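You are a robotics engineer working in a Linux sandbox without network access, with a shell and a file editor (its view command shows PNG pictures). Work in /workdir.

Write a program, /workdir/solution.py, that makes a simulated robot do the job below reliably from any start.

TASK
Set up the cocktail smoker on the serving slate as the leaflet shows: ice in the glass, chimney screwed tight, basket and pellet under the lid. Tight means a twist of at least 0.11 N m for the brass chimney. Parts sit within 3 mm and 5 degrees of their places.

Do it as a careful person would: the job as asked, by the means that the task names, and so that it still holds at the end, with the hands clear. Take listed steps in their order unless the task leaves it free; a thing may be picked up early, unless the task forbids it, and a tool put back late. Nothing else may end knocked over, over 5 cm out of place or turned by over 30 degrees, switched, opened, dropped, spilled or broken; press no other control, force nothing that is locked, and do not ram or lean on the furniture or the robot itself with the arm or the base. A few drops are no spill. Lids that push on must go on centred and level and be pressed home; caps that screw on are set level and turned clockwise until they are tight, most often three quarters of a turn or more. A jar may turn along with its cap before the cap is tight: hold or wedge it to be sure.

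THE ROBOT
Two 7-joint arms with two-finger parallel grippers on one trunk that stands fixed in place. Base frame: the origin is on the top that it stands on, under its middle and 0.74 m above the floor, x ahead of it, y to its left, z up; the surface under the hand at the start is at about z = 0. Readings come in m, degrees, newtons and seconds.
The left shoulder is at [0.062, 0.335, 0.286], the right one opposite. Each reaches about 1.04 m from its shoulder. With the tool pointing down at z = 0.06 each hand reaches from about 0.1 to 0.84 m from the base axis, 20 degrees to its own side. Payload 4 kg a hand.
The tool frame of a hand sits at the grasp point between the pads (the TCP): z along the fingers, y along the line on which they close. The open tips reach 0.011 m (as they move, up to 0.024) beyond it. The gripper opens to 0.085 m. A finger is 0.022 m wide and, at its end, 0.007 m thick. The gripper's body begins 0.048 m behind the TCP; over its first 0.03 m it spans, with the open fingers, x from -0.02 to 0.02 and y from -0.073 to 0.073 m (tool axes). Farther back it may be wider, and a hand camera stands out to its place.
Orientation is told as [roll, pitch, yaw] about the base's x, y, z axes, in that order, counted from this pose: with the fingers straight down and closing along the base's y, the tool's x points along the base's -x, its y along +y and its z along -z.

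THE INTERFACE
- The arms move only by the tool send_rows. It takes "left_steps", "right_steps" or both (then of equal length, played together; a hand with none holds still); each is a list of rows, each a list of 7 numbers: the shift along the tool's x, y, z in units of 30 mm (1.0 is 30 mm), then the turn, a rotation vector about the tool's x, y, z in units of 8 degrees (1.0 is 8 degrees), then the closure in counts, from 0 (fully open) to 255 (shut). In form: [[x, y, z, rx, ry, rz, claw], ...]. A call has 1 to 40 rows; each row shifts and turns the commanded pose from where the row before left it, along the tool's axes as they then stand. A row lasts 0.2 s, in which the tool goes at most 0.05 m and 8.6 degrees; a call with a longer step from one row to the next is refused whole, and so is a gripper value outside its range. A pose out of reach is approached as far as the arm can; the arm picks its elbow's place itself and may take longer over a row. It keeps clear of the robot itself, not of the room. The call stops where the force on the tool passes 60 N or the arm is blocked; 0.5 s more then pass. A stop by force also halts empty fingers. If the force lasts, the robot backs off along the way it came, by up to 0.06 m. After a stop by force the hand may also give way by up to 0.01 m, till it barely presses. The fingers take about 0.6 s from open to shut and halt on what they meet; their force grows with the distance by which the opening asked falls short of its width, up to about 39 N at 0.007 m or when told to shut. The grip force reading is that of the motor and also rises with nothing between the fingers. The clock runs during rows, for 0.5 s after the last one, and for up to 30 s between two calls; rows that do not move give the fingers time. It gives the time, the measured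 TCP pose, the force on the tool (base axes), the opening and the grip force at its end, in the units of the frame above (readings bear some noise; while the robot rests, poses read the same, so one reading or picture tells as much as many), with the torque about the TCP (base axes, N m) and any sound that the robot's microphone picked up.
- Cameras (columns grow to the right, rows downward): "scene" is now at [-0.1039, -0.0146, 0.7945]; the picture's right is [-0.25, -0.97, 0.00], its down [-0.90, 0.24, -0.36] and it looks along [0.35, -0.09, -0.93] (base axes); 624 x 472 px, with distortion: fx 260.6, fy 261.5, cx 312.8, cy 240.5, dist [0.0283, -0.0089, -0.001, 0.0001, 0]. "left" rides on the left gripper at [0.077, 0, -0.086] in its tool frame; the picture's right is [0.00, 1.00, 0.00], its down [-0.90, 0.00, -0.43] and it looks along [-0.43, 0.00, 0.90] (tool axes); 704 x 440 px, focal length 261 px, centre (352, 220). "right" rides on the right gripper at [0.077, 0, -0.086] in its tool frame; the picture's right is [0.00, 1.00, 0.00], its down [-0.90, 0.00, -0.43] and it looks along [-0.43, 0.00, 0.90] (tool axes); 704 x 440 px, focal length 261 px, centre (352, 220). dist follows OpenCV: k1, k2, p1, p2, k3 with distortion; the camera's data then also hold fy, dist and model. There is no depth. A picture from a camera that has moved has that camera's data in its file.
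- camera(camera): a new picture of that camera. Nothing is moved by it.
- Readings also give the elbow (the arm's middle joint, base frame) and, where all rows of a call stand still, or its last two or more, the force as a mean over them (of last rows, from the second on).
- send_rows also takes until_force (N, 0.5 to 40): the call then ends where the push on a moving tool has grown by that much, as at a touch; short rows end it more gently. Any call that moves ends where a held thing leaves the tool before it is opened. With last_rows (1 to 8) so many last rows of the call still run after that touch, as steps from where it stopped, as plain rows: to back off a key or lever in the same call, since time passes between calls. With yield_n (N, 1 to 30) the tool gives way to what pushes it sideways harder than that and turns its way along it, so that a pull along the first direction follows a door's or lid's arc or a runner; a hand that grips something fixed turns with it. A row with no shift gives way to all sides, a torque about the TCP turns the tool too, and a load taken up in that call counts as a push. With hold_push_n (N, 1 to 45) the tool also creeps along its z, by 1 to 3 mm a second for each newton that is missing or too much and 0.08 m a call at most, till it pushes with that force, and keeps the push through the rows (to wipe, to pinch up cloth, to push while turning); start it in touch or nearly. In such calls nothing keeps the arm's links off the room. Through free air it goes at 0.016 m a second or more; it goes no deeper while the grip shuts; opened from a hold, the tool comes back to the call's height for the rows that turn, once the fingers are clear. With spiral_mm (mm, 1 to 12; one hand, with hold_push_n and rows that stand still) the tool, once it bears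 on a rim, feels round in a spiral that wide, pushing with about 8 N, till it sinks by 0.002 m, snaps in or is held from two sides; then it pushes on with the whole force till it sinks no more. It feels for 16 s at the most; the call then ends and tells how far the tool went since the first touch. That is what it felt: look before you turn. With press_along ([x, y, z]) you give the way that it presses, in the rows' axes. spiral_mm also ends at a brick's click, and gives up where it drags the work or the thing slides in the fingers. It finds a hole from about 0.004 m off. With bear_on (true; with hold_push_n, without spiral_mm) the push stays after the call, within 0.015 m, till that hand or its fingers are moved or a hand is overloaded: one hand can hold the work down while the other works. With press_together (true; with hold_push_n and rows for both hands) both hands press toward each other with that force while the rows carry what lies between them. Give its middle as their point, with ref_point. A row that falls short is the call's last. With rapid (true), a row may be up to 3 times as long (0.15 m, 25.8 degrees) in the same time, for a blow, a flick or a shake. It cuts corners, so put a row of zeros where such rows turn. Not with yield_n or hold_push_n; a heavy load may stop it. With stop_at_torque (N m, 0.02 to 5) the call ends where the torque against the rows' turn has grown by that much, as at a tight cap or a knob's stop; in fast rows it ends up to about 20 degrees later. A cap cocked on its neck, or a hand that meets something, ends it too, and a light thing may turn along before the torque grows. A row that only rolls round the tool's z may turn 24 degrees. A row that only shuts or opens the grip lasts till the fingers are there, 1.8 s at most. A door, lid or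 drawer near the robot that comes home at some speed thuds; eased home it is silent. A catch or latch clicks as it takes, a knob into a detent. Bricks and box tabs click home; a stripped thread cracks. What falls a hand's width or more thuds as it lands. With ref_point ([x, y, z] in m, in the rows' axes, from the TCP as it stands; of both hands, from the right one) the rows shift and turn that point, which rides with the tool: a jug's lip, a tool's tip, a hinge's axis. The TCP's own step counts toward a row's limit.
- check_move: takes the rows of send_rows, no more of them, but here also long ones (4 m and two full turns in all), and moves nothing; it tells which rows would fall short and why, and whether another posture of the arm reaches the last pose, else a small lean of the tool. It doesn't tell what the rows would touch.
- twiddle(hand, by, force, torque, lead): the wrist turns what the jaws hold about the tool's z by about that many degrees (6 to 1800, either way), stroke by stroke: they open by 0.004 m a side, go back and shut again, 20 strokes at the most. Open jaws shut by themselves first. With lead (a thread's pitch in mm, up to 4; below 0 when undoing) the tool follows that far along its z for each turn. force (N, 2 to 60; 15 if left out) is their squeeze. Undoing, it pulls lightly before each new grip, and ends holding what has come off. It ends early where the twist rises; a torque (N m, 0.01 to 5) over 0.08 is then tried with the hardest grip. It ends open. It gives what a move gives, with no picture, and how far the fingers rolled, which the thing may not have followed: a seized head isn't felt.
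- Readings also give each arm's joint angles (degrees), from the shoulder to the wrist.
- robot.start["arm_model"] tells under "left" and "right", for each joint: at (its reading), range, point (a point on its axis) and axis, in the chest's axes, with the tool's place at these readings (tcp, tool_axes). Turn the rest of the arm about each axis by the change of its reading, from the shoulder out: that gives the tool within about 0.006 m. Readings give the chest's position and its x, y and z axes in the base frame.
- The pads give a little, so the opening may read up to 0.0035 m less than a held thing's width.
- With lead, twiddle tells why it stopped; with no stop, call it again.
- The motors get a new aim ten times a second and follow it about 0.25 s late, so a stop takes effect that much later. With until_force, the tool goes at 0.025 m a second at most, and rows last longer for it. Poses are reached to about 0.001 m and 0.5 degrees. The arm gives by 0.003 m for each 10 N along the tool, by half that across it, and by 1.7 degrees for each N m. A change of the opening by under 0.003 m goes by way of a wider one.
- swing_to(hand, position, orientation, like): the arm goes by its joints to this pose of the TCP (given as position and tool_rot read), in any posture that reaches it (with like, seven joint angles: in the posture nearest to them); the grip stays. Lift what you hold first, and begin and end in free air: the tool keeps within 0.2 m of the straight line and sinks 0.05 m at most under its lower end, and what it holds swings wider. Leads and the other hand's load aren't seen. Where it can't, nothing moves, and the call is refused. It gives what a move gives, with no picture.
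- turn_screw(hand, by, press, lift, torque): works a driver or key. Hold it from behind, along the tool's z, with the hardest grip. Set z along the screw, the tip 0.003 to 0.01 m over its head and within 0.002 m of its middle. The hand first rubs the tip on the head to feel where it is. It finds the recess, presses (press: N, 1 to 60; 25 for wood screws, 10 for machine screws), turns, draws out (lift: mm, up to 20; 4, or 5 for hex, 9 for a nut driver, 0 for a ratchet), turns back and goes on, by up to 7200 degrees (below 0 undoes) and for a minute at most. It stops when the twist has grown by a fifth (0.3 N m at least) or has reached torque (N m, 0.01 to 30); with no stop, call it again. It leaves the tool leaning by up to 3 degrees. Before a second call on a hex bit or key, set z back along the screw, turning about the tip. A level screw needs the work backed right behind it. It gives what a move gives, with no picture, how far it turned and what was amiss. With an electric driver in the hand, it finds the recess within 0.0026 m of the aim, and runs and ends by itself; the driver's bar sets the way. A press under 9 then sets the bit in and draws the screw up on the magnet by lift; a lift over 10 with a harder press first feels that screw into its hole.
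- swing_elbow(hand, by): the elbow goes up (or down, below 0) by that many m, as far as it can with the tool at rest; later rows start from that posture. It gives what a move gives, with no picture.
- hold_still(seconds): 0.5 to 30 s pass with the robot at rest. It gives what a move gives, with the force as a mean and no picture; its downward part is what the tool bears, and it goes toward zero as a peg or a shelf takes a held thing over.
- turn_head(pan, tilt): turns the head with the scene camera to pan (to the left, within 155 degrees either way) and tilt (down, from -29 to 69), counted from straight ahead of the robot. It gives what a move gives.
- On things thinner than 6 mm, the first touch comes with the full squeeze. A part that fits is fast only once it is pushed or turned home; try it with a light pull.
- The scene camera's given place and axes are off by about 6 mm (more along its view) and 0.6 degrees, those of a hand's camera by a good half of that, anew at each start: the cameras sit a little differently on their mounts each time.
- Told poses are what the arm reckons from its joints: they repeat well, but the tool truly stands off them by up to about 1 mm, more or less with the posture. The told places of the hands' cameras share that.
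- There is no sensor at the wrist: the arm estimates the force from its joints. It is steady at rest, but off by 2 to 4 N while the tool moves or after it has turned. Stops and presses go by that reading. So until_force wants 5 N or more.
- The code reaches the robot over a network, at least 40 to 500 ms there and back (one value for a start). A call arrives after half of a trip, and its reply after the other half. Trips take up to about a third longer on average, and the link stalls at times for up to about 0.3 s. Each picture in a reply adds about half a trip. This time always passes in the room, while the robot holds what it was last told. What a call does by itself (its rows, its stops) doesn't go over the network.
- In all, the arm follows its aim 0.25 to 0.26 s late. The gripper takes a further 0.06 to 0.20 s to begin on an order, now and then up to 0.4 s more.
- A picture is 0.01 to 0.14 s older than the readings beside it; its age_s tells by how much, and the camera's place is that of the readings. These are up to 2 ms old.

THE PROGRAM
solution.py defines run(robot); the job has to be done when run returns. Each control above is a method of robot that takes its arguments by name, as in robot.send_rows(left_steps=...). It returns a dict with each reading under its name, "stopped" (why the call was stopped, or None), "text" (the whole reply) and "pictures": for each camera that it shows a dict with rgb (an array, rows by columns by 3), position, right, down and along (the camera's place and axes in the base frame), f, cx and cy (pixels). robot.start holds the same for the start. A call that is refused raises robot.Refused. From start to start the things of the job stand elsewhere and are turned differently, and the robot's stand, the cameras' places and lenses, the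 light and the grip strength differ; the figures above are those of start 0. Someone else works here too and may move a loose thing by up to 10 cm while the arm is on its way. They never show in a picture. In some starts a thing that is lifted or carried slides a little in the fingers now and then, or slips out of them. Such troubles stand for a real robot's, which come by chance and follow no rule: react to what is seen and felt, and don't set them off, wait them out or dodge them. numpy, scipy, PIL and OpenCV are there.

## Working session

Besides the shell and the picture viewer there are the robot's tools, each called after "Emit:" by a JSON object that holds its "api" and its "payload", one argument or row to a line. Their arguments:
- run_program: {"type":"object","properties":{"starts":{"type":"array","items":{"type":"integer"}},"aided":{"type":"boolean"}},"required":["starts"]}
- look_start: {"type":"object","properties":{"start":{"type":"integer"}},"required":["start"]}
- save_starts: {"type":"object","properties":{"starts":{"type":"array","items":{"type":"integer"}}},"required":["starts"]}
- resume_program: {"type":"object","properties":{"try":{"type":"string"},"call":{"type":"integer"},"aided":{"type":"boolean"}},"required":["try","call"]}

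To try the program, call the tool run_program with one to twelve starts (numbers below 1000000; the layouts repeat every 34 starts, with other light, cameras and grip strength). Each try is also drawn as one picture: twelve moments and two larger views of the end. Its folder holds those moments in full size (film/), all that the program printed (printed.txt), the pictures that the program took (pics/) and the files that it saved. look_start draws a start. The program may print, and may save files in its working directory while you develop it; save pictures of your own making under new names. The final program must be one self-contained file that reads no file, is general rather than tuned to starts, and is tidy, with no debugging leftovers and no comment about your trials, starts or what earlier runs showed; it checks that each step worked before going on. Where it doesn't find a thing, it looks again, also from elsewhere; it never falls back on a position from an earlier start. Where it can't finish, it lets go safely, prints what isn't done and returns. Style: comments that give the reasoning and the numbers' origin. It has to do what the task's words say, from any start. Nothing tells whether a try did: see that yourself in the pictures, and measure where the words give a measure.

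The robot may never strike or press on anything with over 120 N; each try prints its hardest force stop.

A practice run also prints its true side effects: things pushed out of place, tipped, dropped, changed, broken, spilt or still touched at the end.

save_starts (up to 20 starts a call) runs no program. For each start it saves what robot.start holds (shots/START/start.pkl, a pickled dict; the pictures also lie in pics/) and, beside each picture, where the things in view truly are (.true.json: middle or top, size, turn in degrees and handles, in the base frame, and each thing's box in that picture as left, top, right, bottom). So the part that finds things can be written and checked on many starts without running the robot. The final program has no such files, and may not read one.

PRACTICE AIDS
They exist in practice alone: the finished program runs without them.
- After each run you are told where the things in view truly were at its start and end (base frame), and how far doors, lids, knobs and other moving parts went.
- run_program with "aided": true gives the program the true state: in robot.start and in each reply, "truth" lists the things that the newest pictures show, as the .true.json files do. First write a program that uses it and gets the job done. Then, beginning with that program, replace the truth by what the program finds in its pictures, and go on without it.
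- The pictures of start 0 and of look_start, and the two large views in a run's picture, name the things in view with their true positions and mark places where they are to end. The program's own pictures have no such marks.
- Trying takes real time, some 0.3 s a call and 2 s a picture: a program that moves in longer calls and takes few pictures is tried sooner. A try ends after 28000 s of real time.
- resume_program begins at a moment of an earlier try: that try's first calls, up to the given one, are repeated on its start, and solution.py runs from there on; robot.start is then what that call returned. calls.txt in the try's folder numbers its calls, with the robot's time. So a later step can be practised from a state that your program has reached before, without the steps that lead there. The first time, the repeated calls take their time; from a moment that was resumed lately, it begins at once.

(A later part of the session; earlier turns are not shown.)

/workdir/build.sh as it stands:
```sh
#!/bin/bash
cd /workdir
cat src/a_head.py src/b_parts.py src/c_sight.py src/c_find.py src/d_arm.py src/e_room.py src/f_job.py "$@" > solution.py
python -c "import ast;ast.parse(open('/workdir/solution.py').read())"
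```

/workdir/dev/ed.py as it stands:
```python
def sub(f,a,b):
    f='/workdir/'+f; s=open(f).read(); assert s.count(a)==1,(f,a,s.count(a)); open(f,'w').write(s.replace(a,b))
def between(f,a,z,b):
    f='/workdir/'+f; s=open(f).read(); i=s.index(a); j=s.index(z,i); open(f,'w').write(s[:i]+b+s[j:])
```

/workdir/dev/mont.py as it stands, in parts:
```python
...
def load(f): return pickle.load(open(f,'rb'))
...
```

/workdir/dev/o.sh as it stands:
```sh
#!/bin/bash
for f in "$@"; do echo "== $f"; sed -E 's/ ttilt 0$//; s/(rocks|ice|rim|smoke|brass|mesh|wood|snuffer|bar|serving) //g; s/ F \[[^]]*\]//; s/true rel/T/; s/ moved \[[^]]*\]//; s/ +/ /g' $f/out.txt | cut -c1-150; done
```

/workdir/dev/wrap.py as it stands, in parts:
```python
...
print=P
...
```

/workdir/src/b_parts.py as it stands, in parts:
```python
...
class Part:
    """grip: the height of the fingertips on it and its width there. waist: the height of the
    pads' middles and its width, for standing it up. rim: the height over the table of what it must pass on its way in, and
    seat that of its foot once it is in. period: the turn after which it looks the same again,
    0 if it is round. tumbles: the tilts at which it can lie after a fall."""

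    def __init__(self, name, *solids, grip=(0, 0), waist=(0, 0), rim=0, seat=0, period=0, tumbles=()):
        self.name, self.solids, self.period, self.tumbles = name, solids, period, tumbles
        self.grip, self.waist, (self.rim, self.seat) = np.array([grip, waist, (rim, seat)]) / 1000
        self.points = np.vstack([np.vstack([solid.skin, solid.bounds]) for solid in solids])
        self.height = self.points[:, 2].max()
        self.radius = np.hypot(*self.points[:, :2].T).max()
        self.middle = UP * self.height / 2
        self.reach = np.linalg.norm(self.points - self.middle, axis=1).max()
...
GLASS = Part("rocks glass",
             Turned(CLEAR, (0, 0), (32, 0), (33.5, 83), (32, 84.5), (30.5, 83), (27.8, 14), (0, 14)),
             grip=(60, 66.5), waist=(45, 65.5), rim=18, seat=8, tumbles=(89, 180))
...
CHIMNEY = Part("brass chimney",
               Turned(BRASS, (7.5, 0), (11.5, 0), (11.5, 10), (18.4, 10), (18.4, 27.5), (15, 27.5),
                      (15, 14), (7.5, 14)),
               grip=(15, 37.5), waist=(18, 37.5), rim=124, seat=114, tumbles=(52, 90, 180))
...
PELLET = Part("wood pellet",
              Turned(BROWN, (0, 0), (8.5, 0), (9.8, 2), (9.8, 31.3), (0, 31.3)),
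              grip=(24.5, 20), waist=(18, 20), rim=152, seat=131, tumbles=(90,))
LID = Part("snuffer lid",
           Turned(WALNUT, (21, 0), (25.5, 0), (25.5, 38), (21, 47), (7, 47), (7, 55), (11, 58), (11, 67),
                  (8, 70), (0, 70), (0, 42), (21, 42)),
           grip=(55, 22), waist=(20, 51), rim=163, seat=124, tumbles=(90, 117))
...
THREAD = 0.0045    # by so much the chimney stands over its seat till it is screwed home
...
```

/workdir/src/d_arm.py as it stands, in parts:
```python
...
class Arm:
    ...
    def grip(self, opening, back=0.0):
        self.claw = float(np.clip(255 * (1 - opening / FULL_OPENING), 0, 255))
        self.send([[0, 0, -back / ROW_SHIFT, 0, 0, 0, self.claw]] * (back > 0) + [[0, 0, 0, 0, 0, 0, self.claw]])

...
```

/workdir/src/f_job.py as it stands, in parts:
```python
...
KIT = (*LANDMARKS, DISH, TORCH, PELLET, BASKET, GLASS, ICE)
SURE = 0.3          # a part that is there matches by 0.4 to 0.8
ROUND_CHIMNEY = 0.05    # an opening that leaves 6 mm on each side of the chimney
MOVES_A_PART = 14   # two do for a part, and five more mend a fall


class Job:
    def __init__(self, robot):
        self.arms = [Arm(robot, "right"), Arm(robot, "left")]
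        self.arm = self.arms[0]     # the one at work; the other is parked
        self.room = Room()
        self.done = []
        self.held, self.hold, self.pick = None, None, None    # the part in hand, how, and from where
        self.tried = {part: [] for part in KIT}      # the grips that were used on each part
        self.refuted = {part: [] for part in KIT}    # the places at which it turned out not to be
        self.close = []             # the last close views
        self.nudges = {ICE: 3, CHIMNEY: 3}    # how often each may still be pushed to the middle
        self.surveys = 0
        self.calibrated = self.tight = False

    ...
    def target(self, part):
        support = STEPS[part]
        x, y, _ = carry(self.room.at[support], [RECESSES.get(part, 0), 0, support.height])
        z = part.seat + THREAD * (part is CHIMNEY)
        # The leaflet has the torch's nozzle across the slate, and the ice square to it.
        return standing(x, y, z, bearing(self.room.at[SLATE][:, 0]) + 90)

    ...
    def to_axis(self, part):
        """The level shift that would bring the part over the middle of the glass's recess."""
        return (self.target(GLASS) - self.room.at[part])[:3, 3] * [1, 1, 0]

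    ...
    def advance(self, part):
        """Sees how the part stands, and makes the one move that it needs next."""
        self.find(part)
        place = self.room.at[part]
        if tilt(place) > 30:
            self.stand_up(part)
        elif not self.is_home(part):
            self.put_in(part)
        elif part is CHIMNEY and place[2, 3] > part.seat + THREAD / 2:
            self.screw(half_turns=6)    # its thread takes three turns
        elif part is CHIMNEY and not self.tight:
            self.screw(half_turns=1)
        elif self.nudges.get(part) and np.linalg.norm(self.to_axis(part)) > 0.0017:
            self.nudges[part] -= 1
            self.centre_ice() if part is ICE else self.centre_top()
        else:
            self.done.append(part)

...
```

```bash
cd /workdir && dev/o.sh runs/036_start3418 | sed -n '/DONE top/,/DONE chim/p'; dev/o.sh runs/036_start3445 | sed -n '/DONE seal/,$p'
```

```text
DONE top off [-0.3 0.6 -0.7] T[0.0 1.0] z0.0 axis [1.2 1.0] [1.7 1.6] t 475.2 #241
 seen chimney r v49 1 q0.43 [176.0 -251.8 0.1] tilt 0.0 err[0.0 0.2 0.1]
 plan left [-37. 15.] [117. 15.] cost 1.4
 take chimney v51 q0.42 err[-0.4 -0.7 -0.0]
 opening 0.008 [179.9 -254.8 63.5]
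chimney: the chimney is not held as it should be; looking again
 #266 send_rows ['stopped in row 1 (left hand): the held thing left the tool; the commanded pose is now the measured o']
chimney: stopped in row 1 (left hand): the held thing left the tool; the commanded pose is now the measured one; looking again
 chart chimney q0.47 [161.2 -252.3 9.1] tilt 52 miderr[-0.4 -0.7 0.5] ttilt 51
 seen chimney r v62 1 q0.45 [162.0 -251.6 9.1] tilt 51.8 miderr[0.5 0.0 0.6] ttilt 51
 seen chimney r v62 51 q0.47 [161.8 -251.6 8.8] tilt 51.2 miderr[0.3 0.0 0.4] ttilt 51
 plan right [193. -30.] [150. -30.] cost 1.8
 take chimney v64 q0.36 miderr[0.3 0.2 -0.1] ttilt 51
 #318 send_rows ['stopped in row 22 (right hand): the held thing left the tool; the commanded pose is now the measured']
chimney: stopped in row 22 (right hand): the held thing left the tool; the commanded pose is now the measured one; looking again
 chart chimney q0.54 [314.5 -31.5 27.7] tilt 180 miderr[0.5 -0.5 -0.1] ttilt 180
 seen chimney l v75 1 q0.53 [314.1 -31.8 27.7] tilt 179.9 miderr[0.2 -0.8 -0.1] ttilt 180
 seen chimney l v75 51 q0.54 [314.1 -31.8 27.6] tilt 179.8 miderr[0.2 -0.8 -0.2] ttilt 180
 plan right [233. -25.] [150. 65.] cost 1.3
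 take chimney v77 q0.56 miderr[1.0 -0.8 -0.4] ttilt 180
 #372 send_rows ['stopped in row 12 (right hand): the held thing left the tool; the commanded pose is now the measured']
chimney: stopped in row 12 (right hand): the held thing left the tool; the commanded pose is now the measured one; looking again
 chart chimney q0.47 [371.8 50.5 9.1] tilt 52 miderr[0.1 -0.4 0.5] ttilt 51
 seen chimney l v88 1 q0.49 [371.2 50.3 9.1] tilt 51.8 miderr[-0.4 -0.9 0.6] ttilt 51
 seen chimney l v88 51 q0.50 [371.5 50.4 9.2] tilt 51.0 miderr[-0.2 -0.9 0.8] ttilt 51
 plan right [219. -4.] [150. 47.] cost 7.6
 take chimney v90 q0.51 miderr[1.3 0.1 0.7] ttilt 51
 seen chimney r v92 1 q0.38 [247.5 55.5 1.8] tilt 0.9 err[1.5 0.5 1.8]
 seen chimney r v92 51 q0.47 [247.3 54.6 -0.3] tilt 0.0 err[1.3 -0.4 -0.3]
 plan right [254. 0.] [177. 0.] cost 0.0
 take chimney v94 q0.44 err[1.3 -0.4 -0.4]
 put_in top v97 q0.66 err[-0.1 -0.4 -0.1]
 down [0.1 0.4 0.2] T[0.0 0.0] z5.0
 seen chimney r v98 1 q0.53 [397.0 -339.2 117.9] tilt 0.7 err[0.0 0.8 -1.1]
 twists [0.22 0.31 0.27] g 43.4
 seen chimney r v100 1 q0.56 [397.6 -338.7 114.4] tilt 0.2 err[-0.4 0.3 0.4]
 seen chimney r v102 1 q0.50 [395.7 -341.4 113.9] tilt 0.9 err[-0.3 -0.4 -0.1]
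DONE chimney off [-0.5 0.1 -4.6] T[0.0 0.0] z0.0 axis [0.3 -0.3] [-0.3 0.6] t 1109.5 #549
DONE seal off [0.1 -0.1 -0.6] T[0.0 0.0] z0.0 axis [0.9 0.1] [1.0 0.1] t 397.7 #181
 seen top r v39 1 q0.61 [425.7 90.3 -0.1] tilt 0.1 err[0.7 -0.7 -0.1]
 plan right [306. 0.] [230. 0.] cost 0.2
 take top v41 q0.58 err[0.6 -0.9 -0.5]
 put_in seal v44 q0.63 err[1.0 -0.6 -0.0]
 down [0.4 0.7 -0.2] T[1.0 1.0] z0.0
 seen top r v45 1 q0.64 [302.7 -93.0 87.9] tilt 0.3 err[0.7 -0.0 -0.1]
DONE top off [0.6 0.5 -0.1] T[1.0 0.0] z0.0 axis [1.7 0.1] [2.0 0.1] t 462.1 #220
 seen chimney r v47 1 q0.46 [127.6 -112.8 -0.1] tilt 0.3 err[0.6 -0.8 -0.1]
 plan left [40. 0.] [124. 0.] cost 0.1
 take chimney v49 q0.47 err[-1.2 -0.2 -0.3]
 put_in top v52 q0.70 err[-1.9 0.0 -1.1]
 down [0.7 -0.0 -0.5] T[0.0 0.0] z5.0
 seen chimney l v53 1 q0.59 [301.1 -93.3 118.3] tilt 0.6 err[-0.9 -0.3 -0.7]
 twists [0.17 0.15 0.25] g 20.0
 seen chimney l v55 1 q0.61 [301.3 -94.6 113.4] tilt 0.2 err[-1.7 -0.6 -0.6]
 seen chimney l v57 1 q0.61 [298.8 -94.9 113.7] tilt 0.1 err[-1.2 0.1 -0.3]
DONE chimney off [-0.1 0.1 -4.8] T[0.0 0.0] z0.0 axis [0.2 -1.1] [-0.0 -1.9] t 715.2 #340
 seen basket l v59 1 q0.62 [106.4 -189.5 -0.1] tilt 0.1 err[-0.6 -0.5 -0.1]
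 plan left [211. 0.] [124. 0.] cost 0.5
 take basket v61 q0.59 err[-0.5 -0.6 -0.2]
 put_in chimney v64 q0.49 err[-1.2 0.1 -0.2]
 down [0.1 -0.7 -0.2] T[0.0 0.0] z0.0
 seen basket l v65 1 q0.54 [298.1 -95.6 127.6] tilt 1.3 err[-1.9 -0.6 -0.4]
DONE basket off [-0.6 -0.6 -0.4] T[0.0 0.0] z0.0 axis [-0.3 -1.8] [-0.0 -1.9] t 789.1 #382
 seen pellet l v67 1 q0.61 [197.2 -9.8 -0.1] tilt 0.1 err[-1.8 -0.8 -0.1]
 plan left [94. -5.] [124. -5.] cost 0.3
 take pellet v69 q0.50 err[-1.9 -0.6 -0.6]
 put_in basket v72 q0.66 err[-1.5 -0.6 0.4]
 down [0.3 -0.1 -0.8] T[0.0 0.0] z0.0
 seen pellet l v73 1 q0.61 [299.1 -95.8 130.5] tilt 0.4 err[-0.9 -0.8 -0.5]
DONE pellet off [0.0 0.1 -0.5] T[0.0 0.0] z0.0 axis [-0.1 -2.0] [-0.0 -1.9] t 862.7 #425
 seen lid l v75 1 q0.54 [411.9 -36.3 -0.2] tilt 0.1 err[-1.1 -0.3 -0.2]
 plan left [128. 0.] [109. 0.] cost 0.0
 take lid v77 q0.53 err[-1.0 -0.2 -0.4]
 put_in top v80 q0.77 err[-1.3 -0.2 -0.5]
 down [0.1 -0.6 -0.4] T[0.0 0.0] z0.0
 seen lid l v81 1 q0.58 [299.3 -96.2 123.6] tilt 0.1 err[-1.7 -0.2 -0.4]
DONE lid off [0.5 -1.0 -0.4] T[1.0 -1.0] z0.0 axis [0.7 -2.5] [1.0 -2.9] t 947.8 #470
 seen torch l v83 1 q0.57 [199.4 -244.5 -0.0] tilt 0.0 err[-0.9 -0.5 -0.0] y1.5
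 plan left [21. 25.] [184. 25.] cost 1.5
 take torch v85 q0.49 err[-0.9 -0.5 -0.6] y0.6
 SLID v87 q0.57 [-0.0 0.0 -1.1] [ 0.3 -0.1 0.2] err[-1.0 -0.5 -2.2] y0.5
 put_in slate v88 q0.63 err[-0.8 -0.7 -0.9] y0.4
 down [0.1 0.7 -1.7] T[0.2 1.2] z0.0
 seen torch l v89 1 q0.52 [305.5 -179.7 7.3] tilt 0.9 err[-1.7 -1.1 -0.7] y-1.8
DONE torch off [-0.1 -0.1 -0.7] T[1.2 0.2] z0.0 axis [6.5 -85.9] [7.2 -85.5] t 1030.1 #511
The smoker is set up.
cpu 54 pics 91
```

View /workdir/runs/036_start3418/film.png

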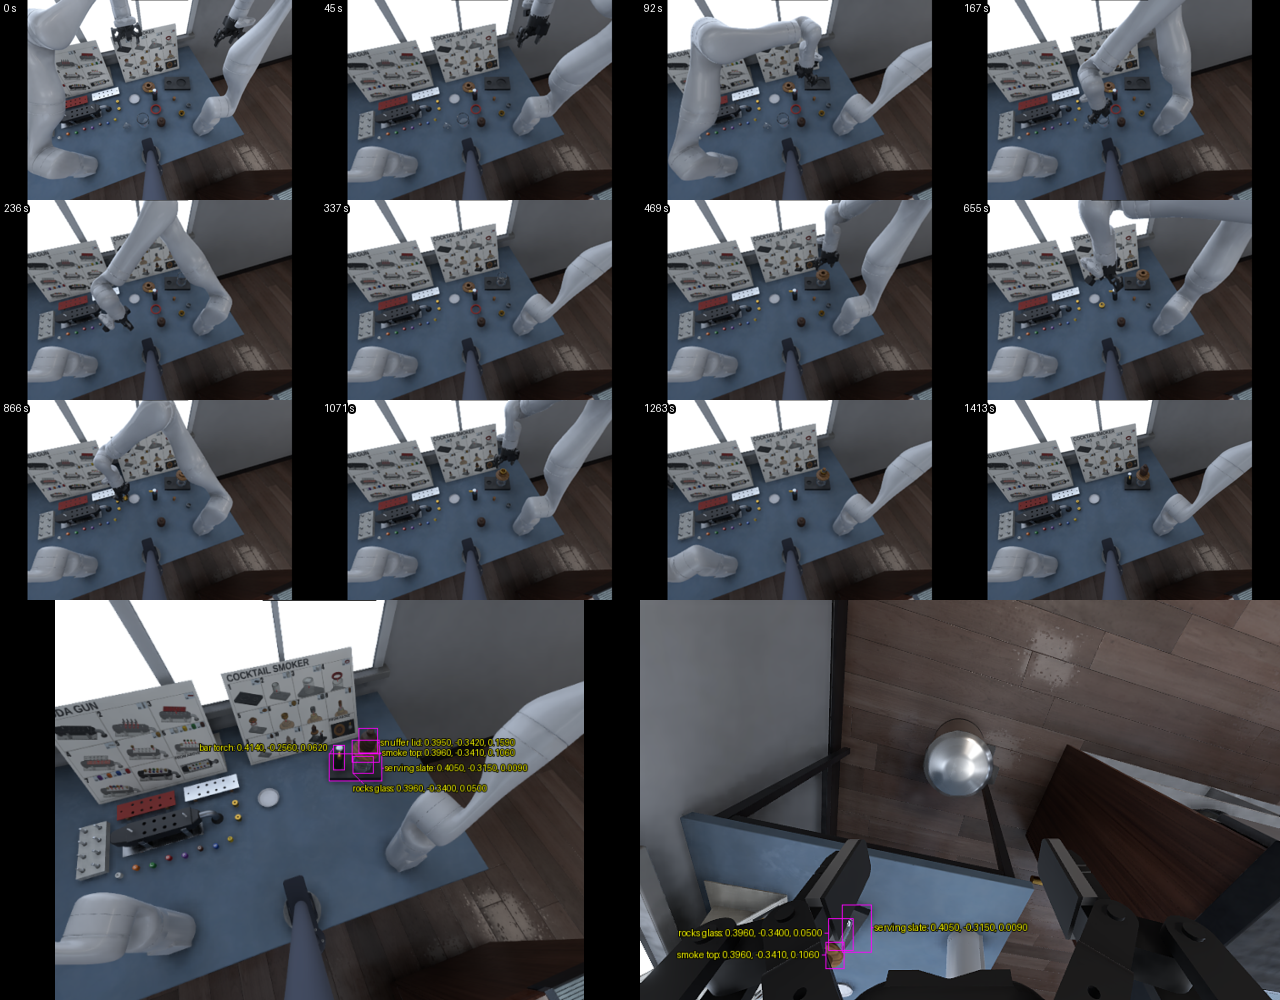

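```bash
cd /workdir && cat dev/vl.py | head -60; python - <<'E'
import pickle,cv2,numpy as np
L=pickle.load(open('runs/036_start3418/log.pkl','rb'))
ims=[]
for i in (52,65,78,91):
    d=L[i]; print(i,d['tag'],d['cam'],d['n'],{k:v for k,v in d['read'].items() if 'grip' in k or 'grasp' in k or 'position' in k})
    im=cv2.imdecode(d['png'],1)[...,::-1]
    ims.append(cv2.resize(im[180:440,200:504],None,fx=2,fy=2,interpolation=cv2.INTER_CUBIC))
cv2.imwrite('dev/v.png',np.vstack([np.hstack(ims[:2]),np.hstack(ims[2:])]))
E
```

```text
import sys,glob,time; sys.path.insert(0,'/workdir/dev')
from mont import *
import os
for f in ('a_head','b_parts','c_sight','c_find','d_arm','e_room','f_job'):
    if os.path.exists(f'/workdir/src/{f}.py'): exec(compile(open(f'/workdir/src/{f}.py').read(),f'/workdir/src/{f}.py','exec'))
np.set_printoptions(suppress=True,precision=2,linewidth=200)
ALL=(SLATE,*STEPS)
class FA:
    def __init__(s,side): s.side=side; s.mount=np.eye(4); s.table_colour=np.float32([80,100,125])
def mkview(d,arms):
    a=arms[d['cam']]; r=d['read']; c=d['cam']
    a.opening=r[c+'_grip_width']; a.frame=frame(r[c+'_position'],turn('xyz',r[c+'_tool_rot'])@FINGERS_DOWN)
    p=dict(d); p['rgb']=cv2.imdecode(d['png'],1)
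    v=View(a,p); v.d=d; return v
def tplace(d,p):
    t=d['truth'][p.name]; c=np.array(t['centre']); a=np.radians(t['yaw'])
    if p is TORCH: c[:2]-=.0088*np.array([np.cos(a),np.sin(a)])
    z=t['foot_top_z'][0]
    return standing(c[0],c[1],z,t['yaw'])
def truth(d): return {p:tplace(d,p) for p in ALL}
def draw(v,things,parts=None,centre=None,size=110,zoom=4):
    im=cv2.imdecode(v.d['png'],1)[:,:,::-1].astype(np.float32); im=np.clip(im*(130/v.table[1]),0,255)
    im[v.open==0]*=[1,.7,.7]
    if centre is None: o=np.zeros(2); w,h=704,440
    else: o=np.round(v.project(centre)-size/2); w=h=size
    M=np.array([[zoom,0,(-o[0]+.5)*zoom-.5],[0,zoom,(-o[1]+.5)*zoom-.5]])
    im=cv2.warpAffine(np.uint8(im),M,(int(w*zoom),int(h*zoom)),flags=cv2.INTER_CUBIC)
    for p in parts or things:
        e=v.edges_of(p,things)
        for q in (v.project(carry(things[p],e[:,:3]))-o+.5)*zoom-.5: cv2.circle(im,(int(round(q[0])),int(round(q[1]))),1 if zoom>2 else 0,(0,255,0),-1)
    return im
RUNS=sorted(glob.glob('/workdir/runs/016*/log.pkl'))+['/workdir/runs/013_start10/log.pkl']

NAME={p.name:p for p in KIT}
def nv(d):
    a=FA(d['cam']); a.mount=d['mount']; v=mkview(d,{d['cam']:a})
    v.at={NAME[k]:x for k,x in d['at'].items()}; v.held=d['held'] and NAME[d['held']]
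    if v.held: v.hp=v.tool@d['hold']
    return v
def mm(v): return '['+' '.join('%.1f'%(1000*x) for x in v)+']'
52 take/put_in/advance/advance left 263 {'left_position': [0.1804, -0.256, 0.0388], 'left_grip_width': 0.0372, 'left_grasp_force': 43.5}
65 take/stand_up/advance/advance right 315 {'right_position': [0.1538, -0.2541, 0.0295], 'right_grip_width': 0.0376, 'right_grasp_force': 43.3}
78 take/stand_up/advance/advance right 369 {'right_position': [0.3184, -0.0282, 0.0268], 'right_grip_width': 0.0376, 'right_grasp_force': 43.5}
91 take/stand_up/advance/advance right 423 {'right_position': [0.3848, 0.0594, 0.0314], 'right_grip_width': 0.038, 'right_grasp_force': 43.8}
```

View /workdir/dev/v.png

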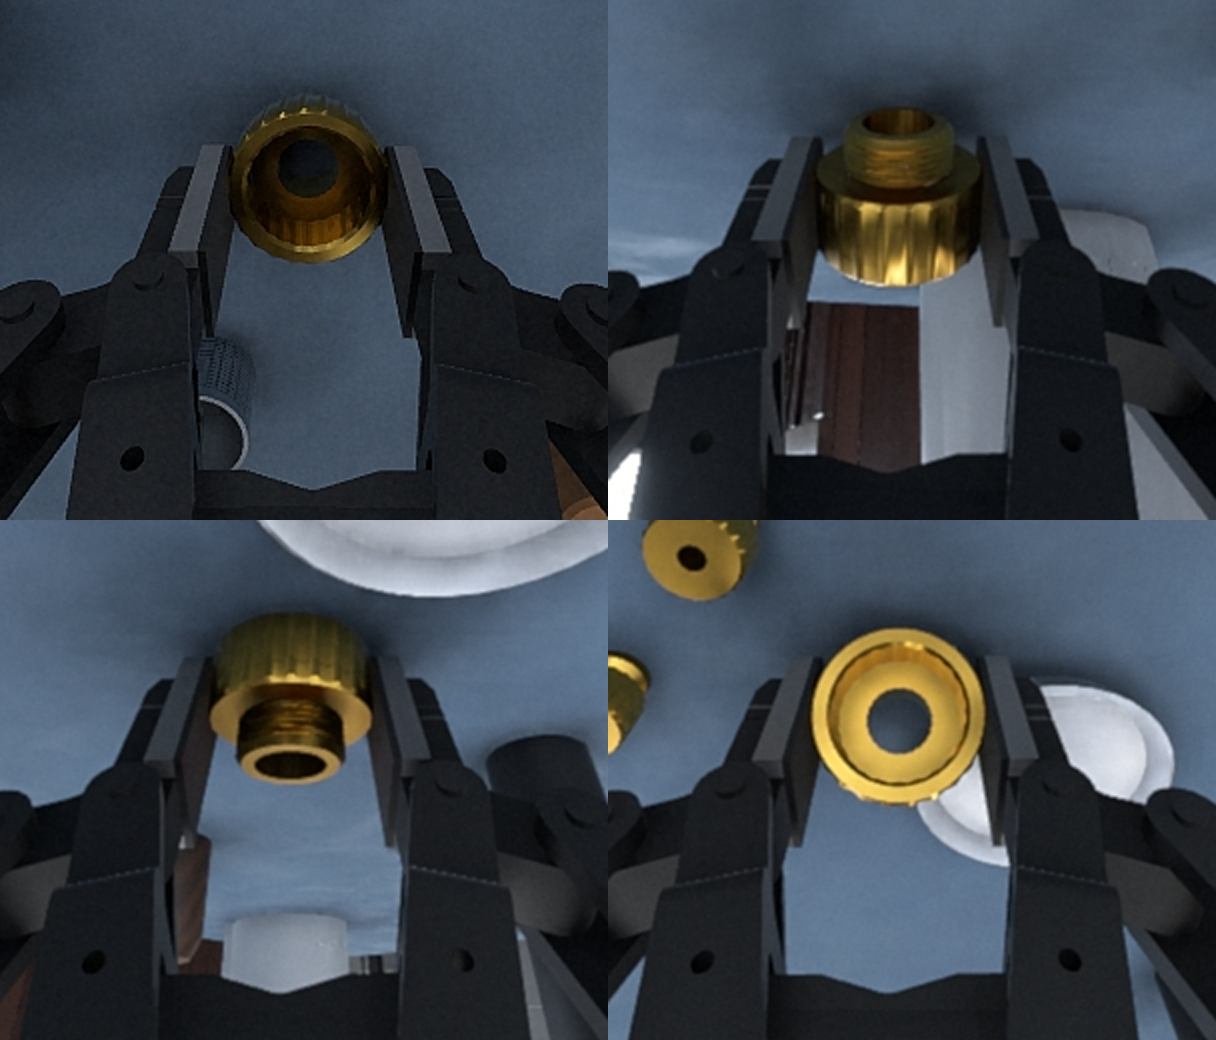

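```bash
cd /workdir/dev && python - <<'E'
from ed import *
sub('src/f_job.py','''        arm = self.arm
        if self.held and arm.opening > 0.005:
''','''        arm = self.arm
        if self.held:
            arm.grip(0)    # fingers that have just lost their part are still on their way
        if self.held and arm.opening > 0.005:
''')
sub('src/f_job.py','''        z = part.seat + THREAD * (part is CHIMNEY)
''','''        if part in (PELLET, LID):
            # Their 2 mm of play keep the errors from adding up through the stack.
            x, y = ([x, y] + self.target(GLASS)[:2, 3]) / 2
        z = part.seat + THREAD * (part is CHIMNEY)
''')
sub('src/f_job.py','np.linalg.norm(self.to_axis(part)) > 0.0017','np.linalg.norm(self.to_axis(part)) > CENTRED')
sub('src/f_job.py','''SURE = 0.3          # a part that is there matches by 0.4 to 0.8
ROUND_CHIMNEY = 0.05    # an opening that leaves 6 mm on each side of the chimney
MOVES_A_PART = 14   # two do for a part, and five more mend a fall
''','''SURE = 0.3              # a part that is there matches by 0.4 to 0.8
CENTRED = 0.0015        # half of what the task allows; the other half is for the cameras
ROUND_CHIMNEY = 0.05    # an opening that leaves 6 mm on each side of the chimney
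MOVES_A_PART = 20       # two to five do for a part, and up to five more mend each fall
''')
sub('src/b_parts.py','''    """grip: the height of the fingertips on it and its width there. waist: the height of the
    pads' middles and its width, for standing it up. rim: the height over the table of what it must pass on its way in, and
    seat that of its foot once it is in. period: the turn after which it looks the same again,
    0 if it is round. tumbles: the tilts at which it can lie after a fall."""
''','''    """grip: the height of the fingertips on it, and its width there.
    waist: the height of the pads' middles and its width there, for standing it up.
    rim, seat: over the table, the height of what it must pass, and of its foot once it is in.
    period: the turn after which it looks the same again, 0 if it is round.
    tumbles: the tilts at which it can lie after a fall."""
''')
E
cd /workdir && ./build.sh dev/wrap.py && awk 'length>110{print FILENAME": "FNR": "length}' src/*.py | wc -l;  awk 'length>120{print FILENAME": "FNR": "length}' src/*.py
```

```text
31
src/c_find.py: 197: 127
src/f_job.py: 174: 121
```

Emit:
{"api": "run_program", "payload": {
  "starts": [3425,3426,3427,3428,3429,3430,3431,3432,3433],
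  "aided": true
}}

```text
start 3425: the program ran to its end; ended at 973 s after 531 calls; force stops 0; side effects: none; picture: runs/037_start3425/film.png
truly, at the start (base frame, m): serving slate middle [0.358, -0.096, 0.009], turned -93.0 degrees; rocks glass middle [0.223, 0.106, 0.042], turned -73.0 degrees; ice block middle [0.234, -0.024, 0.018], turned -59.0 degrees; rim seal middle [0.144, -0.119, 0.006], turned 88.0 degrees; smoke top middle [0.475, -0.005, 0.018], turned -90.0 degrees; mesh basket middle [0.328, -0.381, 0.012], turned -137.0 degrees; wood pellet middle [0.184, -0.237, 0.016], turned -147.0 degrees; snuffer lid middle [0.467, -0.138, 0.035], turned 40.0 degrees; bar torch middle [0.28, -0.278, 0.054], turned -96.0 degrees; brass chimney middle [0.46, -0.297, 0.014], turned -38.0 degrees; smoker leaflet middle [0.629, -0.125, 0.133], turned -90.0 degrees; ice dish middle [0.38, 0.055, 0.005], turned -90.0 degrees; thumb nut middle [0.39, 0.165, 0.01], turned -90.0 degrees; button plate middle [0.475, 0.23, 0.014], turned -90.0 degrees; plate rest middle [0.475, 0.23, 0.006], turned -90.0 degrees; thumb nut middle [0.335, 0.165, 0.01], turned -90.0 degrees
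truly, at the end (base frame, m): serving slate middle [0.359, -0.096, 0.009], turned -93.0 degrees; rocks glass middle [0.361, -0.067, 0.05], turned -98.0 degrees; smoke top middle [0.361, -0.067, 0.106], turned -8.0 degrees; snuffer lid middle [0.361, -0.067, 0.159], turned 120.0 degrees; bar torch middle [0.365, -0.155, 0.062], turned -3.0 degrees
The smoker is set up.
cpu 62 pics 93

start 3426: the program ran to its end; ended at 1074 s after 589 calls; force stops 0; side effects: none; picture: runs/037_start3426/film.png
truly, at the start (base frame, m): serving slate middle [0.281, -0.05, 0.009], turned -95.0 degrees; rocks glass middle [0.14, 0.107, 0.042], turned -91.0 degrees; ice block middle [0.244, 0.148, 0.018], turned 57.0 degrees; rim seal middle [0.248, -0.372, 0.006], turned 110.0 degrees; smoke top middle [0.425, 0.045, 0.018], turned -90.0 degrees; mesh basket middle [0.142, -0.046, 0.012], turned 63.0 degrees; wood pellet middle [0.139, 0.021, 0.016], turned -55.0 degrees; snuffer lid middle [0.398, -0.16, 0.035], turned -117.0 degrees; bar torch middle [0.278, -0.27, 0.054], turned 0.0 degrees; brass chimney middle [0.103, -0.183, 0.014], turned -115.0 degrees; smoker leaflet middle [0.581, -0.103, 0.133], turned -90.0 degrees; button plate middle [0.425, 0.28, 0.014], turned -90.0 degrees; plate rest middle [0.425, 0.28, 0.006], turned -90.0 degrees; thumb nut middle [0.34, 0.215, 0.01], turned -90.0 degrees; ice dish middle [0.33, 0.105, 0.005], turned -90.0 degrees; soda gun leaflet middle [0.579, 0.43, 0.133], turned -90.0 degrees
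truly, at the end (base frame, m): serving slate middle [0.281, -0.051, 0.009], turned -95.0 degrees; rocks glass middle [0.285, -0.022, 0.05], turned -128.0 degrees; smoke top middle [0.284, -0.024, 0.106], turned -40.0 degrees; mesh basket middle [0.285, -0.024, 0.14], turned 70.0 degrees; wood pellet middle [0.284, -0.024, 0.147], turned -20.0 degrees; snuffer lid middle [0.285, -0.024, 0.159], turned -86.0 degrees; bar torch middle [0.286, -0.108, 0.062], turned -4.0 degrees; brass chimney middle [0.284, -0.024, 0.128], turned 120.0 degrees; valve holder middle [0.32, 0.645, 0.009], turned -90.0 degrees
rocks glass: the rocks glass is not where it was; looking again
The smoker is set up.
cpu 86 pics 103

start 3427: the program ran to its end; ended at 1004 s after 563 calls; force stops 0; side effects: none; picture: runs/037_start3427/film.png
truly, at the start (base frame, m): serving slate middle [0.306, -0.204, 0.009], turned 89.0 degrees; rocks glass middle [0.247, -0.017, 0.042], turned 5.0 degrees; ice block middle [0.472, 0.038, 0.018], turned -62.0 degrees; rim seal middle [0.172, -0.197, 0.006], turned 14.0 degrees; smoke top middle [0.475, -0.055, 0.018], turned -90.0 degrees; mesh basket middle [0.187, -0.374, 0.012], turned -148.0 degrees; wood pellet middle [0.272, -0.373, 0.016], turned 3.0 degrees; snuffer lid middle [0.407, -0.179, 0.035], turned -98.0 degrees; bar torch middle [0.437, -0.324, 0.054], turned -34.0 degrees; brass chimney middle [0.183, -0.103, 0.014], turned 112.0 degrees; ice dish middle [0.38, 0.005, 0.005], turned -90.0 degrees; thumb nut middle [0.39, 0.115, 0.01], turned -90.0 degrees; thumb nut middle [0.335, 0.115, 0.01], turned -90.0 degrees; yellow button middle [0.273, 0.153, 0.007], turned -90.0 degrees; button plate middle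 [0.475, 0.18, 0.014], turned -90.0 degrees; plate rest middle [0.475, 0.18, 0.006], turned -90.0 degrees
truly, at the end (base frame, m): serving slate middle [0.306, -0.205, 0.009], turned 89.0 degrees; rocks glass middle [0.307, -0.234, 0.05], turned 0.0 degrees; smoke top middle [0.306, -0.233, 0.106], turned -3.0 degrees; snuffer lid middle [0.306, -0.233, 0.159], turned -137.0 degrees; bar torch middle [0.298, -0.146, 0.062], turned 179.0 degrees
rocks glass: the rocks glass is not where it was; looking again
The smoker is set up.
cpu 84 pics 101

start 3428: the program ran to its end; ended at 1288 s after 583 calls; force stops 0; side effects: none; picture: runs/037_start3428/film.png
truly, at the start (base frame, m): serving slate middle [0.26, -0.225, 0.009], turned -90.0 degrees; rocks glass middle [0.183, -0.014, 0.042], turned -102.0 degrees; ice block middle [0.372, -0.271, 0.018], turned 85.0 degrees; rim seal middle [0.113, -0.154, 0.006], turned -106.0 degrees; smoke top middle [0.375, -0.105, 0.018], turned -90.0 degrees; mesh basket middle [0.362, -0.433, 0.012], turned 171.0 degrees; wood pellet middle [0.392, -0.355, 0.016], turned -142.0 degrees; snuffer lid middle [0.164, -0.393, 0.035], turned -86.0 degrees; bar torch middle [0.253, -0.431, 0.054], turned 107.0 degrees; brass chimney middle [0.15, -0.261, 0.014], turned -134.0 degrees; smoker leaflet middle [0.529, -0.225, 0.133], turned -90.0 degrees; button plate middle [0.375, 0.13, 0.014], turned -90.0 degrees; plate rest middle [0.375, 0.13, 0.006], turned -90.0 degrees; soda gun leaflet middle [0.529, 0.28, 0.133], turned -90.0 degrees; thumb nut middle [0.29, 0.065, 0.01], turned -90.0 degrees; ice dish middle [0.28, -0.045, 0.005], turned -90.0 degrees
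truly, at the end (base frame, m): serving slate middle [0.26, -0.225, 0.009], turned -90.0 degrees; rocks glass middle [0.262, -0.198, 0.05], turned -102.0 degrees; smoke top middle [0.261, -0.198, 0.106], turned -81.0 degrees; snuffer lid middle [0.261, -0.197, 0.159], turned 35.0 degrees; bar torch middle [0.269, -0.285, 0.062], turned -1.0 degrees
rim seal: the rim seal is not where it was; looking again
The smoker is set up.
cpu 81 pics 103

start 3429: the program ran to its end; ended at 1132 s after 566 calls; force stops 0; side effects: none; picture: runs/037_start3429/film.png
truly, at the start (base frame, m): serving slate middle [0.262, -0.001, 0.009], turned -89.0 degrees; rocks glass middle [0.097, 0.068, 0.042], turned 165.0 degrees; ice block middle [0.272, 0.208, 0.018], turned -136.0 degrees; rim seal middle [0.157, -0.194, 0.006], turned -115.0 degrees; smoke top middle [0.066, 0.201, 0.018], turned 50.0 degrees; mesh basket middle [0.159, -0.278, 0.012], turned 75.0 degrees; wood pellet middle [0.051, -0.115, 0.016], turned -109.0 degrees; snuffer lid middle [0.309, -0.171, 0.035], turned -51.0 degrees; bar torch middle [0.285, -0.264, 0.054], turned -109.0 degrees; brass chimney middle [0.158, -0.093, 0.014], turned 132.0 degrees; smoker leaflet middle [0.524, -0.031, 0.133], turned -89.0 degrees; button plate middle [0.375, 0.33, 0.014], turned -90.0 degrees; plate rest middle [0.375, 0.33, 0.006], turned -90.0 degrees; soda gun leaflet middle [0.529, 0.48, 0.133], turned -90.0 degrees; thumb nut middle [0.29, 0.265, 0.01], turned -90.0 degrees; ice dish middle [0.302, 0.161, 0.005], turned -77.0 degrees
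truly, at the end (base frame, m): serving slate middle [0.263, -0.002, 0.009], turned -89.0 degrees; rocks glass middle [0.263, 0.025, 0.05], turned 143.0 degrees; smoke top middle [0.262, 0.026, 0.106], turned 123.0 degrees; snuffer lid middle [0.262, 0.025, 0.159], turned -41.0 degrees; bar torch middle [0.273, -0.06, 0.062], turned 0.0 degrees; valve holder middle [0.27, 0.695, 0.009], turned -90.0 degrees
The smoker is set up.
cpu 66 pics 93

start 3430: the program ran to its end; ended at 907 s after 529 calls; force stops 0; side effects: none; picture: runs/037_start3430/film.png
truly, at the start (base frame, m): serving slate middle [0.31, -0.075, 0.009], turned -90.0 degrees; rocks glass middle [0.224, 0.118, 0.042], turned -72.0 degrees; ice block middle [0.438, 0.133, 0.018], turned -112.0 degrees; rim seal middle [0.187, -0.172, 0.006], turned 63.0 degrees; smoke top middle [0.425, 0.045, 0.018], turned -90.0 degrees; mesh basket middle [0.19, -0.074, 0.012], turned -101.0 degrees; wood pellet middle [0.389, -0.151, 0.016], turned -175.0 degrees; snuffer lid middle [0.372, -0.326, 0.035], turned -2.0 degrees; bar torch middle [0.404, -0.233, 0.054], turned 64.0 degrees; brass chimney middle [0.094, 0.029, 0.014], turned 156.0 degrees; smoker leaflet middle [0.579, -0.075, 0.133], turned -90.0 degrees; thumb nut middle [0.34, 0.215, 0.01], turned -90.0 degrees; ice dish middle [0.33, 0.105, 0.005], turned -90.0 degrees; button plate middle [0.425, 0.28, 0.014], turned -90.0 degrees; plate rest middle [0.425, 0.28, 0.006], turned -90.0 degrees; thumb nut middle [0.285, 0.215, 0.01], turned -90.0 degrees
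truly, at the end (base frame, m): serving slate middle [0.31, -0.075, 0.009], turned -90.0 degrees; rocks glass middle [0.31, -0.045, 0.05], turned -98.0 degrees; smoke top middle [0.311, -0.046, 0.106], turned -42.0 degrees; snuffer lid middle [0.311, -0.047, 0.159], turned 60.0 degrees; bar torch middle [0.32, -0.132, 0.062], turned 0.0 degrees; valve holder middle [0.32, 0.645, 0.009], turned -90.0 degrees
The smoker is set up.
cpu 62 pics 91

start 3431: the program did not end by itself; ended at 392 s after 187 calls; force stops 0; side effects: none; picture: runs/037_start3431/film.png
truly, at the start (base frame, m): serving slate middle [0.362, -0.131, 0.009], turned 86.0 degrees; rocks glass middle [0.206, 0.178, 0.042], turned 162.0 degrees; ice block middle [0.231, 0.023, 0.018], turned 155.0 degrees; rim seal middle [0.102, -0.073, 0.006], turned 134.0 degrees; smoke top middle [0.425, 0.045, 0.018], turned -90.0 degrees; mesh basket middle [0.234, -0.333, 0.012], turned -79.0 degrees; wood pellet middle [0.191, -0.216, 0.016], turned -168.0 degrees; snuffer lid middle [0.335, -0.315, 0.035], turned 34.0 degrees; bar torch middle [0.082, -0.185, 0.054], turned 48.0 degrees; brass chimney middle [0.249, -0.08, 0.014], turned 151.0 degrees; smoker leaflet middle [0.579, -0.075, 0.133], turned -90.0 degrees; ice dish middle [0.33, 0.105, 0.005], turned -90.0 degrees; button plate middle [0.425, 0.28, 0.014], turned -90.0 degrees; plate rest middle [0.425, 0.28, 0.006], turned -90.0 degrees; thumb nut middle [0.34, 0.215, 0.01], turned -90.0 degrees; thumb nut middle [0.285, 0.215, 0.01], turned -90.0 degrees
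truly, at the end (base frame, m): serving slate middle [0.362, -0.131, 0.009], turned 86.0 degrees; rocks glass middle [0.361, -0.158, 0.05], turned 105.0 degrees; ice block middle [0.36, -0.159, 0.04], turned 87.0 degrees; rim seal middle [0.049, 0.005, 0.006], turned 138.0 degrees; smoke top middle [0.425, 0.045, 0.018], turned -90.0 degrees; mesh basket middle [0.234, -0.333, 0.012], turned -79.0 degrees; wood pellet middle [0.191, -0.216, 0.016], turned -168.0 degrees; snuffer lid middle [0.335, -0.315, 0.035], turned 34.0 degrees; bar torch middle [0.082, -0.185, 0.054], turned 48.0 degrees; brass chimney middle [0.249, -0.08, 0.014], turned 151.0 degrees; ice dish middle [0.33, 0.105, 0.005], turned -90.0 degrees; smoker leaflet middle [0.579, -0.075, 0.133], turned -90.0 degrees

start 3432: the program ran to its end; ended at 1053 s after 528 calls; force stops 0; side effects: none; picture: runs/037_start3432/film.png
truly, at the start (base frame, m): serving slate middle [0.256, -0.102, 0.009], turned -88.0 degrees; rocks glass middle [0.146, -0.029, 0.042], turned 170.0 degrees; ice block middle [0.192, 0.085, 0.018], turned 74.0 degrees; rim seal middle [0.123, -0.143, 0.006], turned -111.0 degrees; smoke top middle [0.371, -0.065, 0.018], turned -91.0 degrees; mesh basket middle [0.313, -0.308, 0.012], turned 162.0 degrees; wood pellet middle [0.209, -0.377, 0.016], turned 1.0 degrees; snuffer lid middle [0.006, -0.177, 0.035], turned -50.0 degrees; bar torch middle [0.375, -0.246, 0.054], turned -83.0 degrees; brass chimney middle [0.176, 0.154, 0.014], turned 91.0 degrees; smoker leaflet middle [0.53, -0.121, 0.133], turned -90.0 degrees; ice dish middle [0.28, 0.055, 0.005], turned -90.0 degrees; thumb nut middle [0.29, 0.165, 0.01], turned -90.0 degrees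; thumb nut middle [0.235, 0.165, 0.01], turned -90.0 degrees; button plate middle [0.375, 0.23, 0.014], turned -90.0 degrees; plate rest middle [0.375, 0.23, 0.006], turned -90.0 degrees
truly, at the end (base frame, m): serving slate middle [0.256, -0.102, 0.009], turned -88.0 degrees; rocks glass middle [0.255, -0.072, 0.05], turned 169.0 degrees; smoke top middle [0.255, -0.074, 0.106], turned -122.0 degrees; snuffer lid middle [0.256, -0.074, 0.159], turned 8.0 degrees; bar torch middle [0.267, -0.16, 0.062], turned 1.0 degrees; valve holder middle [0.27, 0.595, 0.009], turned -90.0 degrees
The smoker is set up.
cpu 68 pics 89

start 3433: the program ran to its end; ended at 1031 s after 507 calls; force stops 0; side effects: none; picture: runs/037_start3433/film.png
truly, at the start (base frame, m): serving slate middle [0.304, -0.061, 0.009], turned -91.0 degrees; rocks glass middle [0.419, -0.1, 0.042], turned -20.0 degrees; ice block middle [0.443, 0.141, 0.018], turned 169.0 degrees; rim seal middle [0.15, -0.032, 0.006], turned 128.0 degrees; smoke top middle [0.425, 0.045, 0.018], turned -90.0 degrees; mesh basket middle [0.218, -0.246, 0.012], turned -74.0 degrees; wood pellet middle [0.454, -0.301, 0.016], turned 66.0 degrees; snuffer lid middle [0.123, -0.192, 0.035], turned -165.0 degrees; bar torch middle [0.308, -0.237, 0.054], turned 85.0 degrees; brass chimney middle [0.249, -0.302, 0.014], turned 97.0 degrees; smoker leaflet middle [0.582, -0.021, 0.133], turned -90.0 degrees; ice dish middle [0.33, 0.105, 0.005], turned -90.0 degrees; thumb nut middle [0.34, 0.215, 0.01], turned -90.0 degrees; button plate middle [0.425, 0.28, 0.014], turned -90.0 degrees; plate rest middle [0.425, 0.28, 0.006], turned -90.0 degrees; thumb nut middle [0.285,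 0.215, 0.01], turned -90.0 degrees
truly, at the end (base frame, m): serving slate middle [0.304, -0.061, 0.009], turned -91.0 degrees; rocks glass middle [0.306, -0.034, 0.05], turned 54.0 degrees; smoke top middle [0.306, -0.033, 0.106], turned -7.0 degrees; snuffer lid middle [0.306, -0.033, 0.159], turned 131.0 degrees; bar torch middle [0.312, -0.118, 0.062], turned 0.0 degrees; valve holder middle [0.32, 0.645, 0.009], turned -90.0 degrees
The smoker is set up.
cpu 62 pics 89
```

```bash
cd /workdir; ls -la runs/037_start3431 | head -20; cat runs/037_start3431/printed.txt | tail -20; tail -12 runs/037_start3431/calls.txt | cut -c1-200; free -m; df -h /workdir | tail -1; dmesg 2>/dev/null | tail -5
```

```text
total 1484
drwxr-xr-x  4 agent agent    4096 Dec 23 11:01 .
drwxr-xr-x 80 agent agent    4096 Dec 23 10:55 ..
-rw-r--r--  1 agent agent    3862 Jan  1  1970 calls.txt
drwxr-xr-x  2 agent agent    4096 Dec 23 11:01 film
-rw-r--r--  1 agent agent 1410166 Jan  1  1970 film.png
drwxr-xr-x  2 agent agent    4096 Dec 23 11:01 pics
-rw-r--r--  1 agent agent       0 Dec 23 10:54 printed.txt
-rw-r--r--  1 agent agent   83107 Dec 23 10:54 solution.py
176 367.3 s send_rows
177 370.4 s swing_to
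178 374.4 s swing_to
179 377.9 s swing_to
180 380.9 s send_rows
181 381.1 s camera
182 384.4 s send_rows
183 384.7 s camera
184 387.2 s send_rows
185 387.5 s camera
186 391.1 s send_rows
187 391.3 s camera
               total        used        free      shared  buff/cache   available
Mem:            3984         332        3397          13         481        3651
Swap:              0           0           0
/dev/vda        252G  7.1G   75G   9% /
```

View /workdir/runs/037_start3431/film.png

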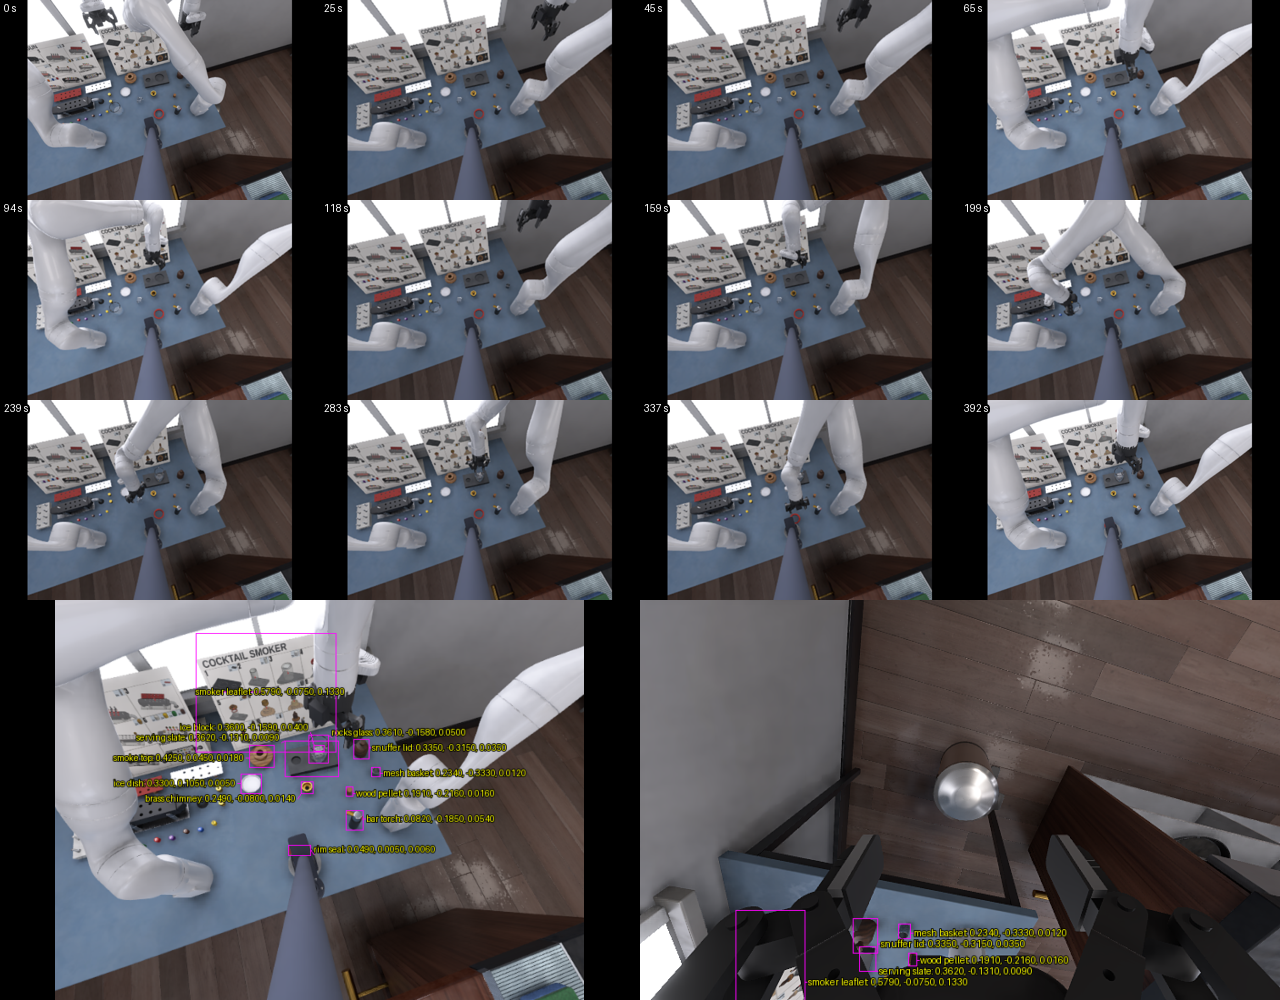

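```bash
cd /workdir && ls runs/037_start3431/pics | tail -24; python - <<'E'
import cv2,glob,numpy as np
fs=sorted(glob.glob('runs/037_start3431/pics/*.png'))[-11:]
ims=[cv2.resize(cv2.imread(f),(528,330)) for f in fs]+[np.zeros((330,528,3),np.uint8)]
cv2.imwrite('dev/v.png',np.vstack([np.hstack(ims[i:i+3]) for i in range(0,12,3)]))
E
```

```text
180_right.json
180_right.png
184_right.json
184_right.png
189_right.json
189_right.png
197_right.json
197_right.png
199_right.json
199_right.png
202_right.json
202_right.png
204_right.json
204_right.png
206_right.json
206_right.png
213_left.json
213_left.png
215_left.json
215_left.png
217_left.json
217_left.png
219_left.json
219_left.png
```

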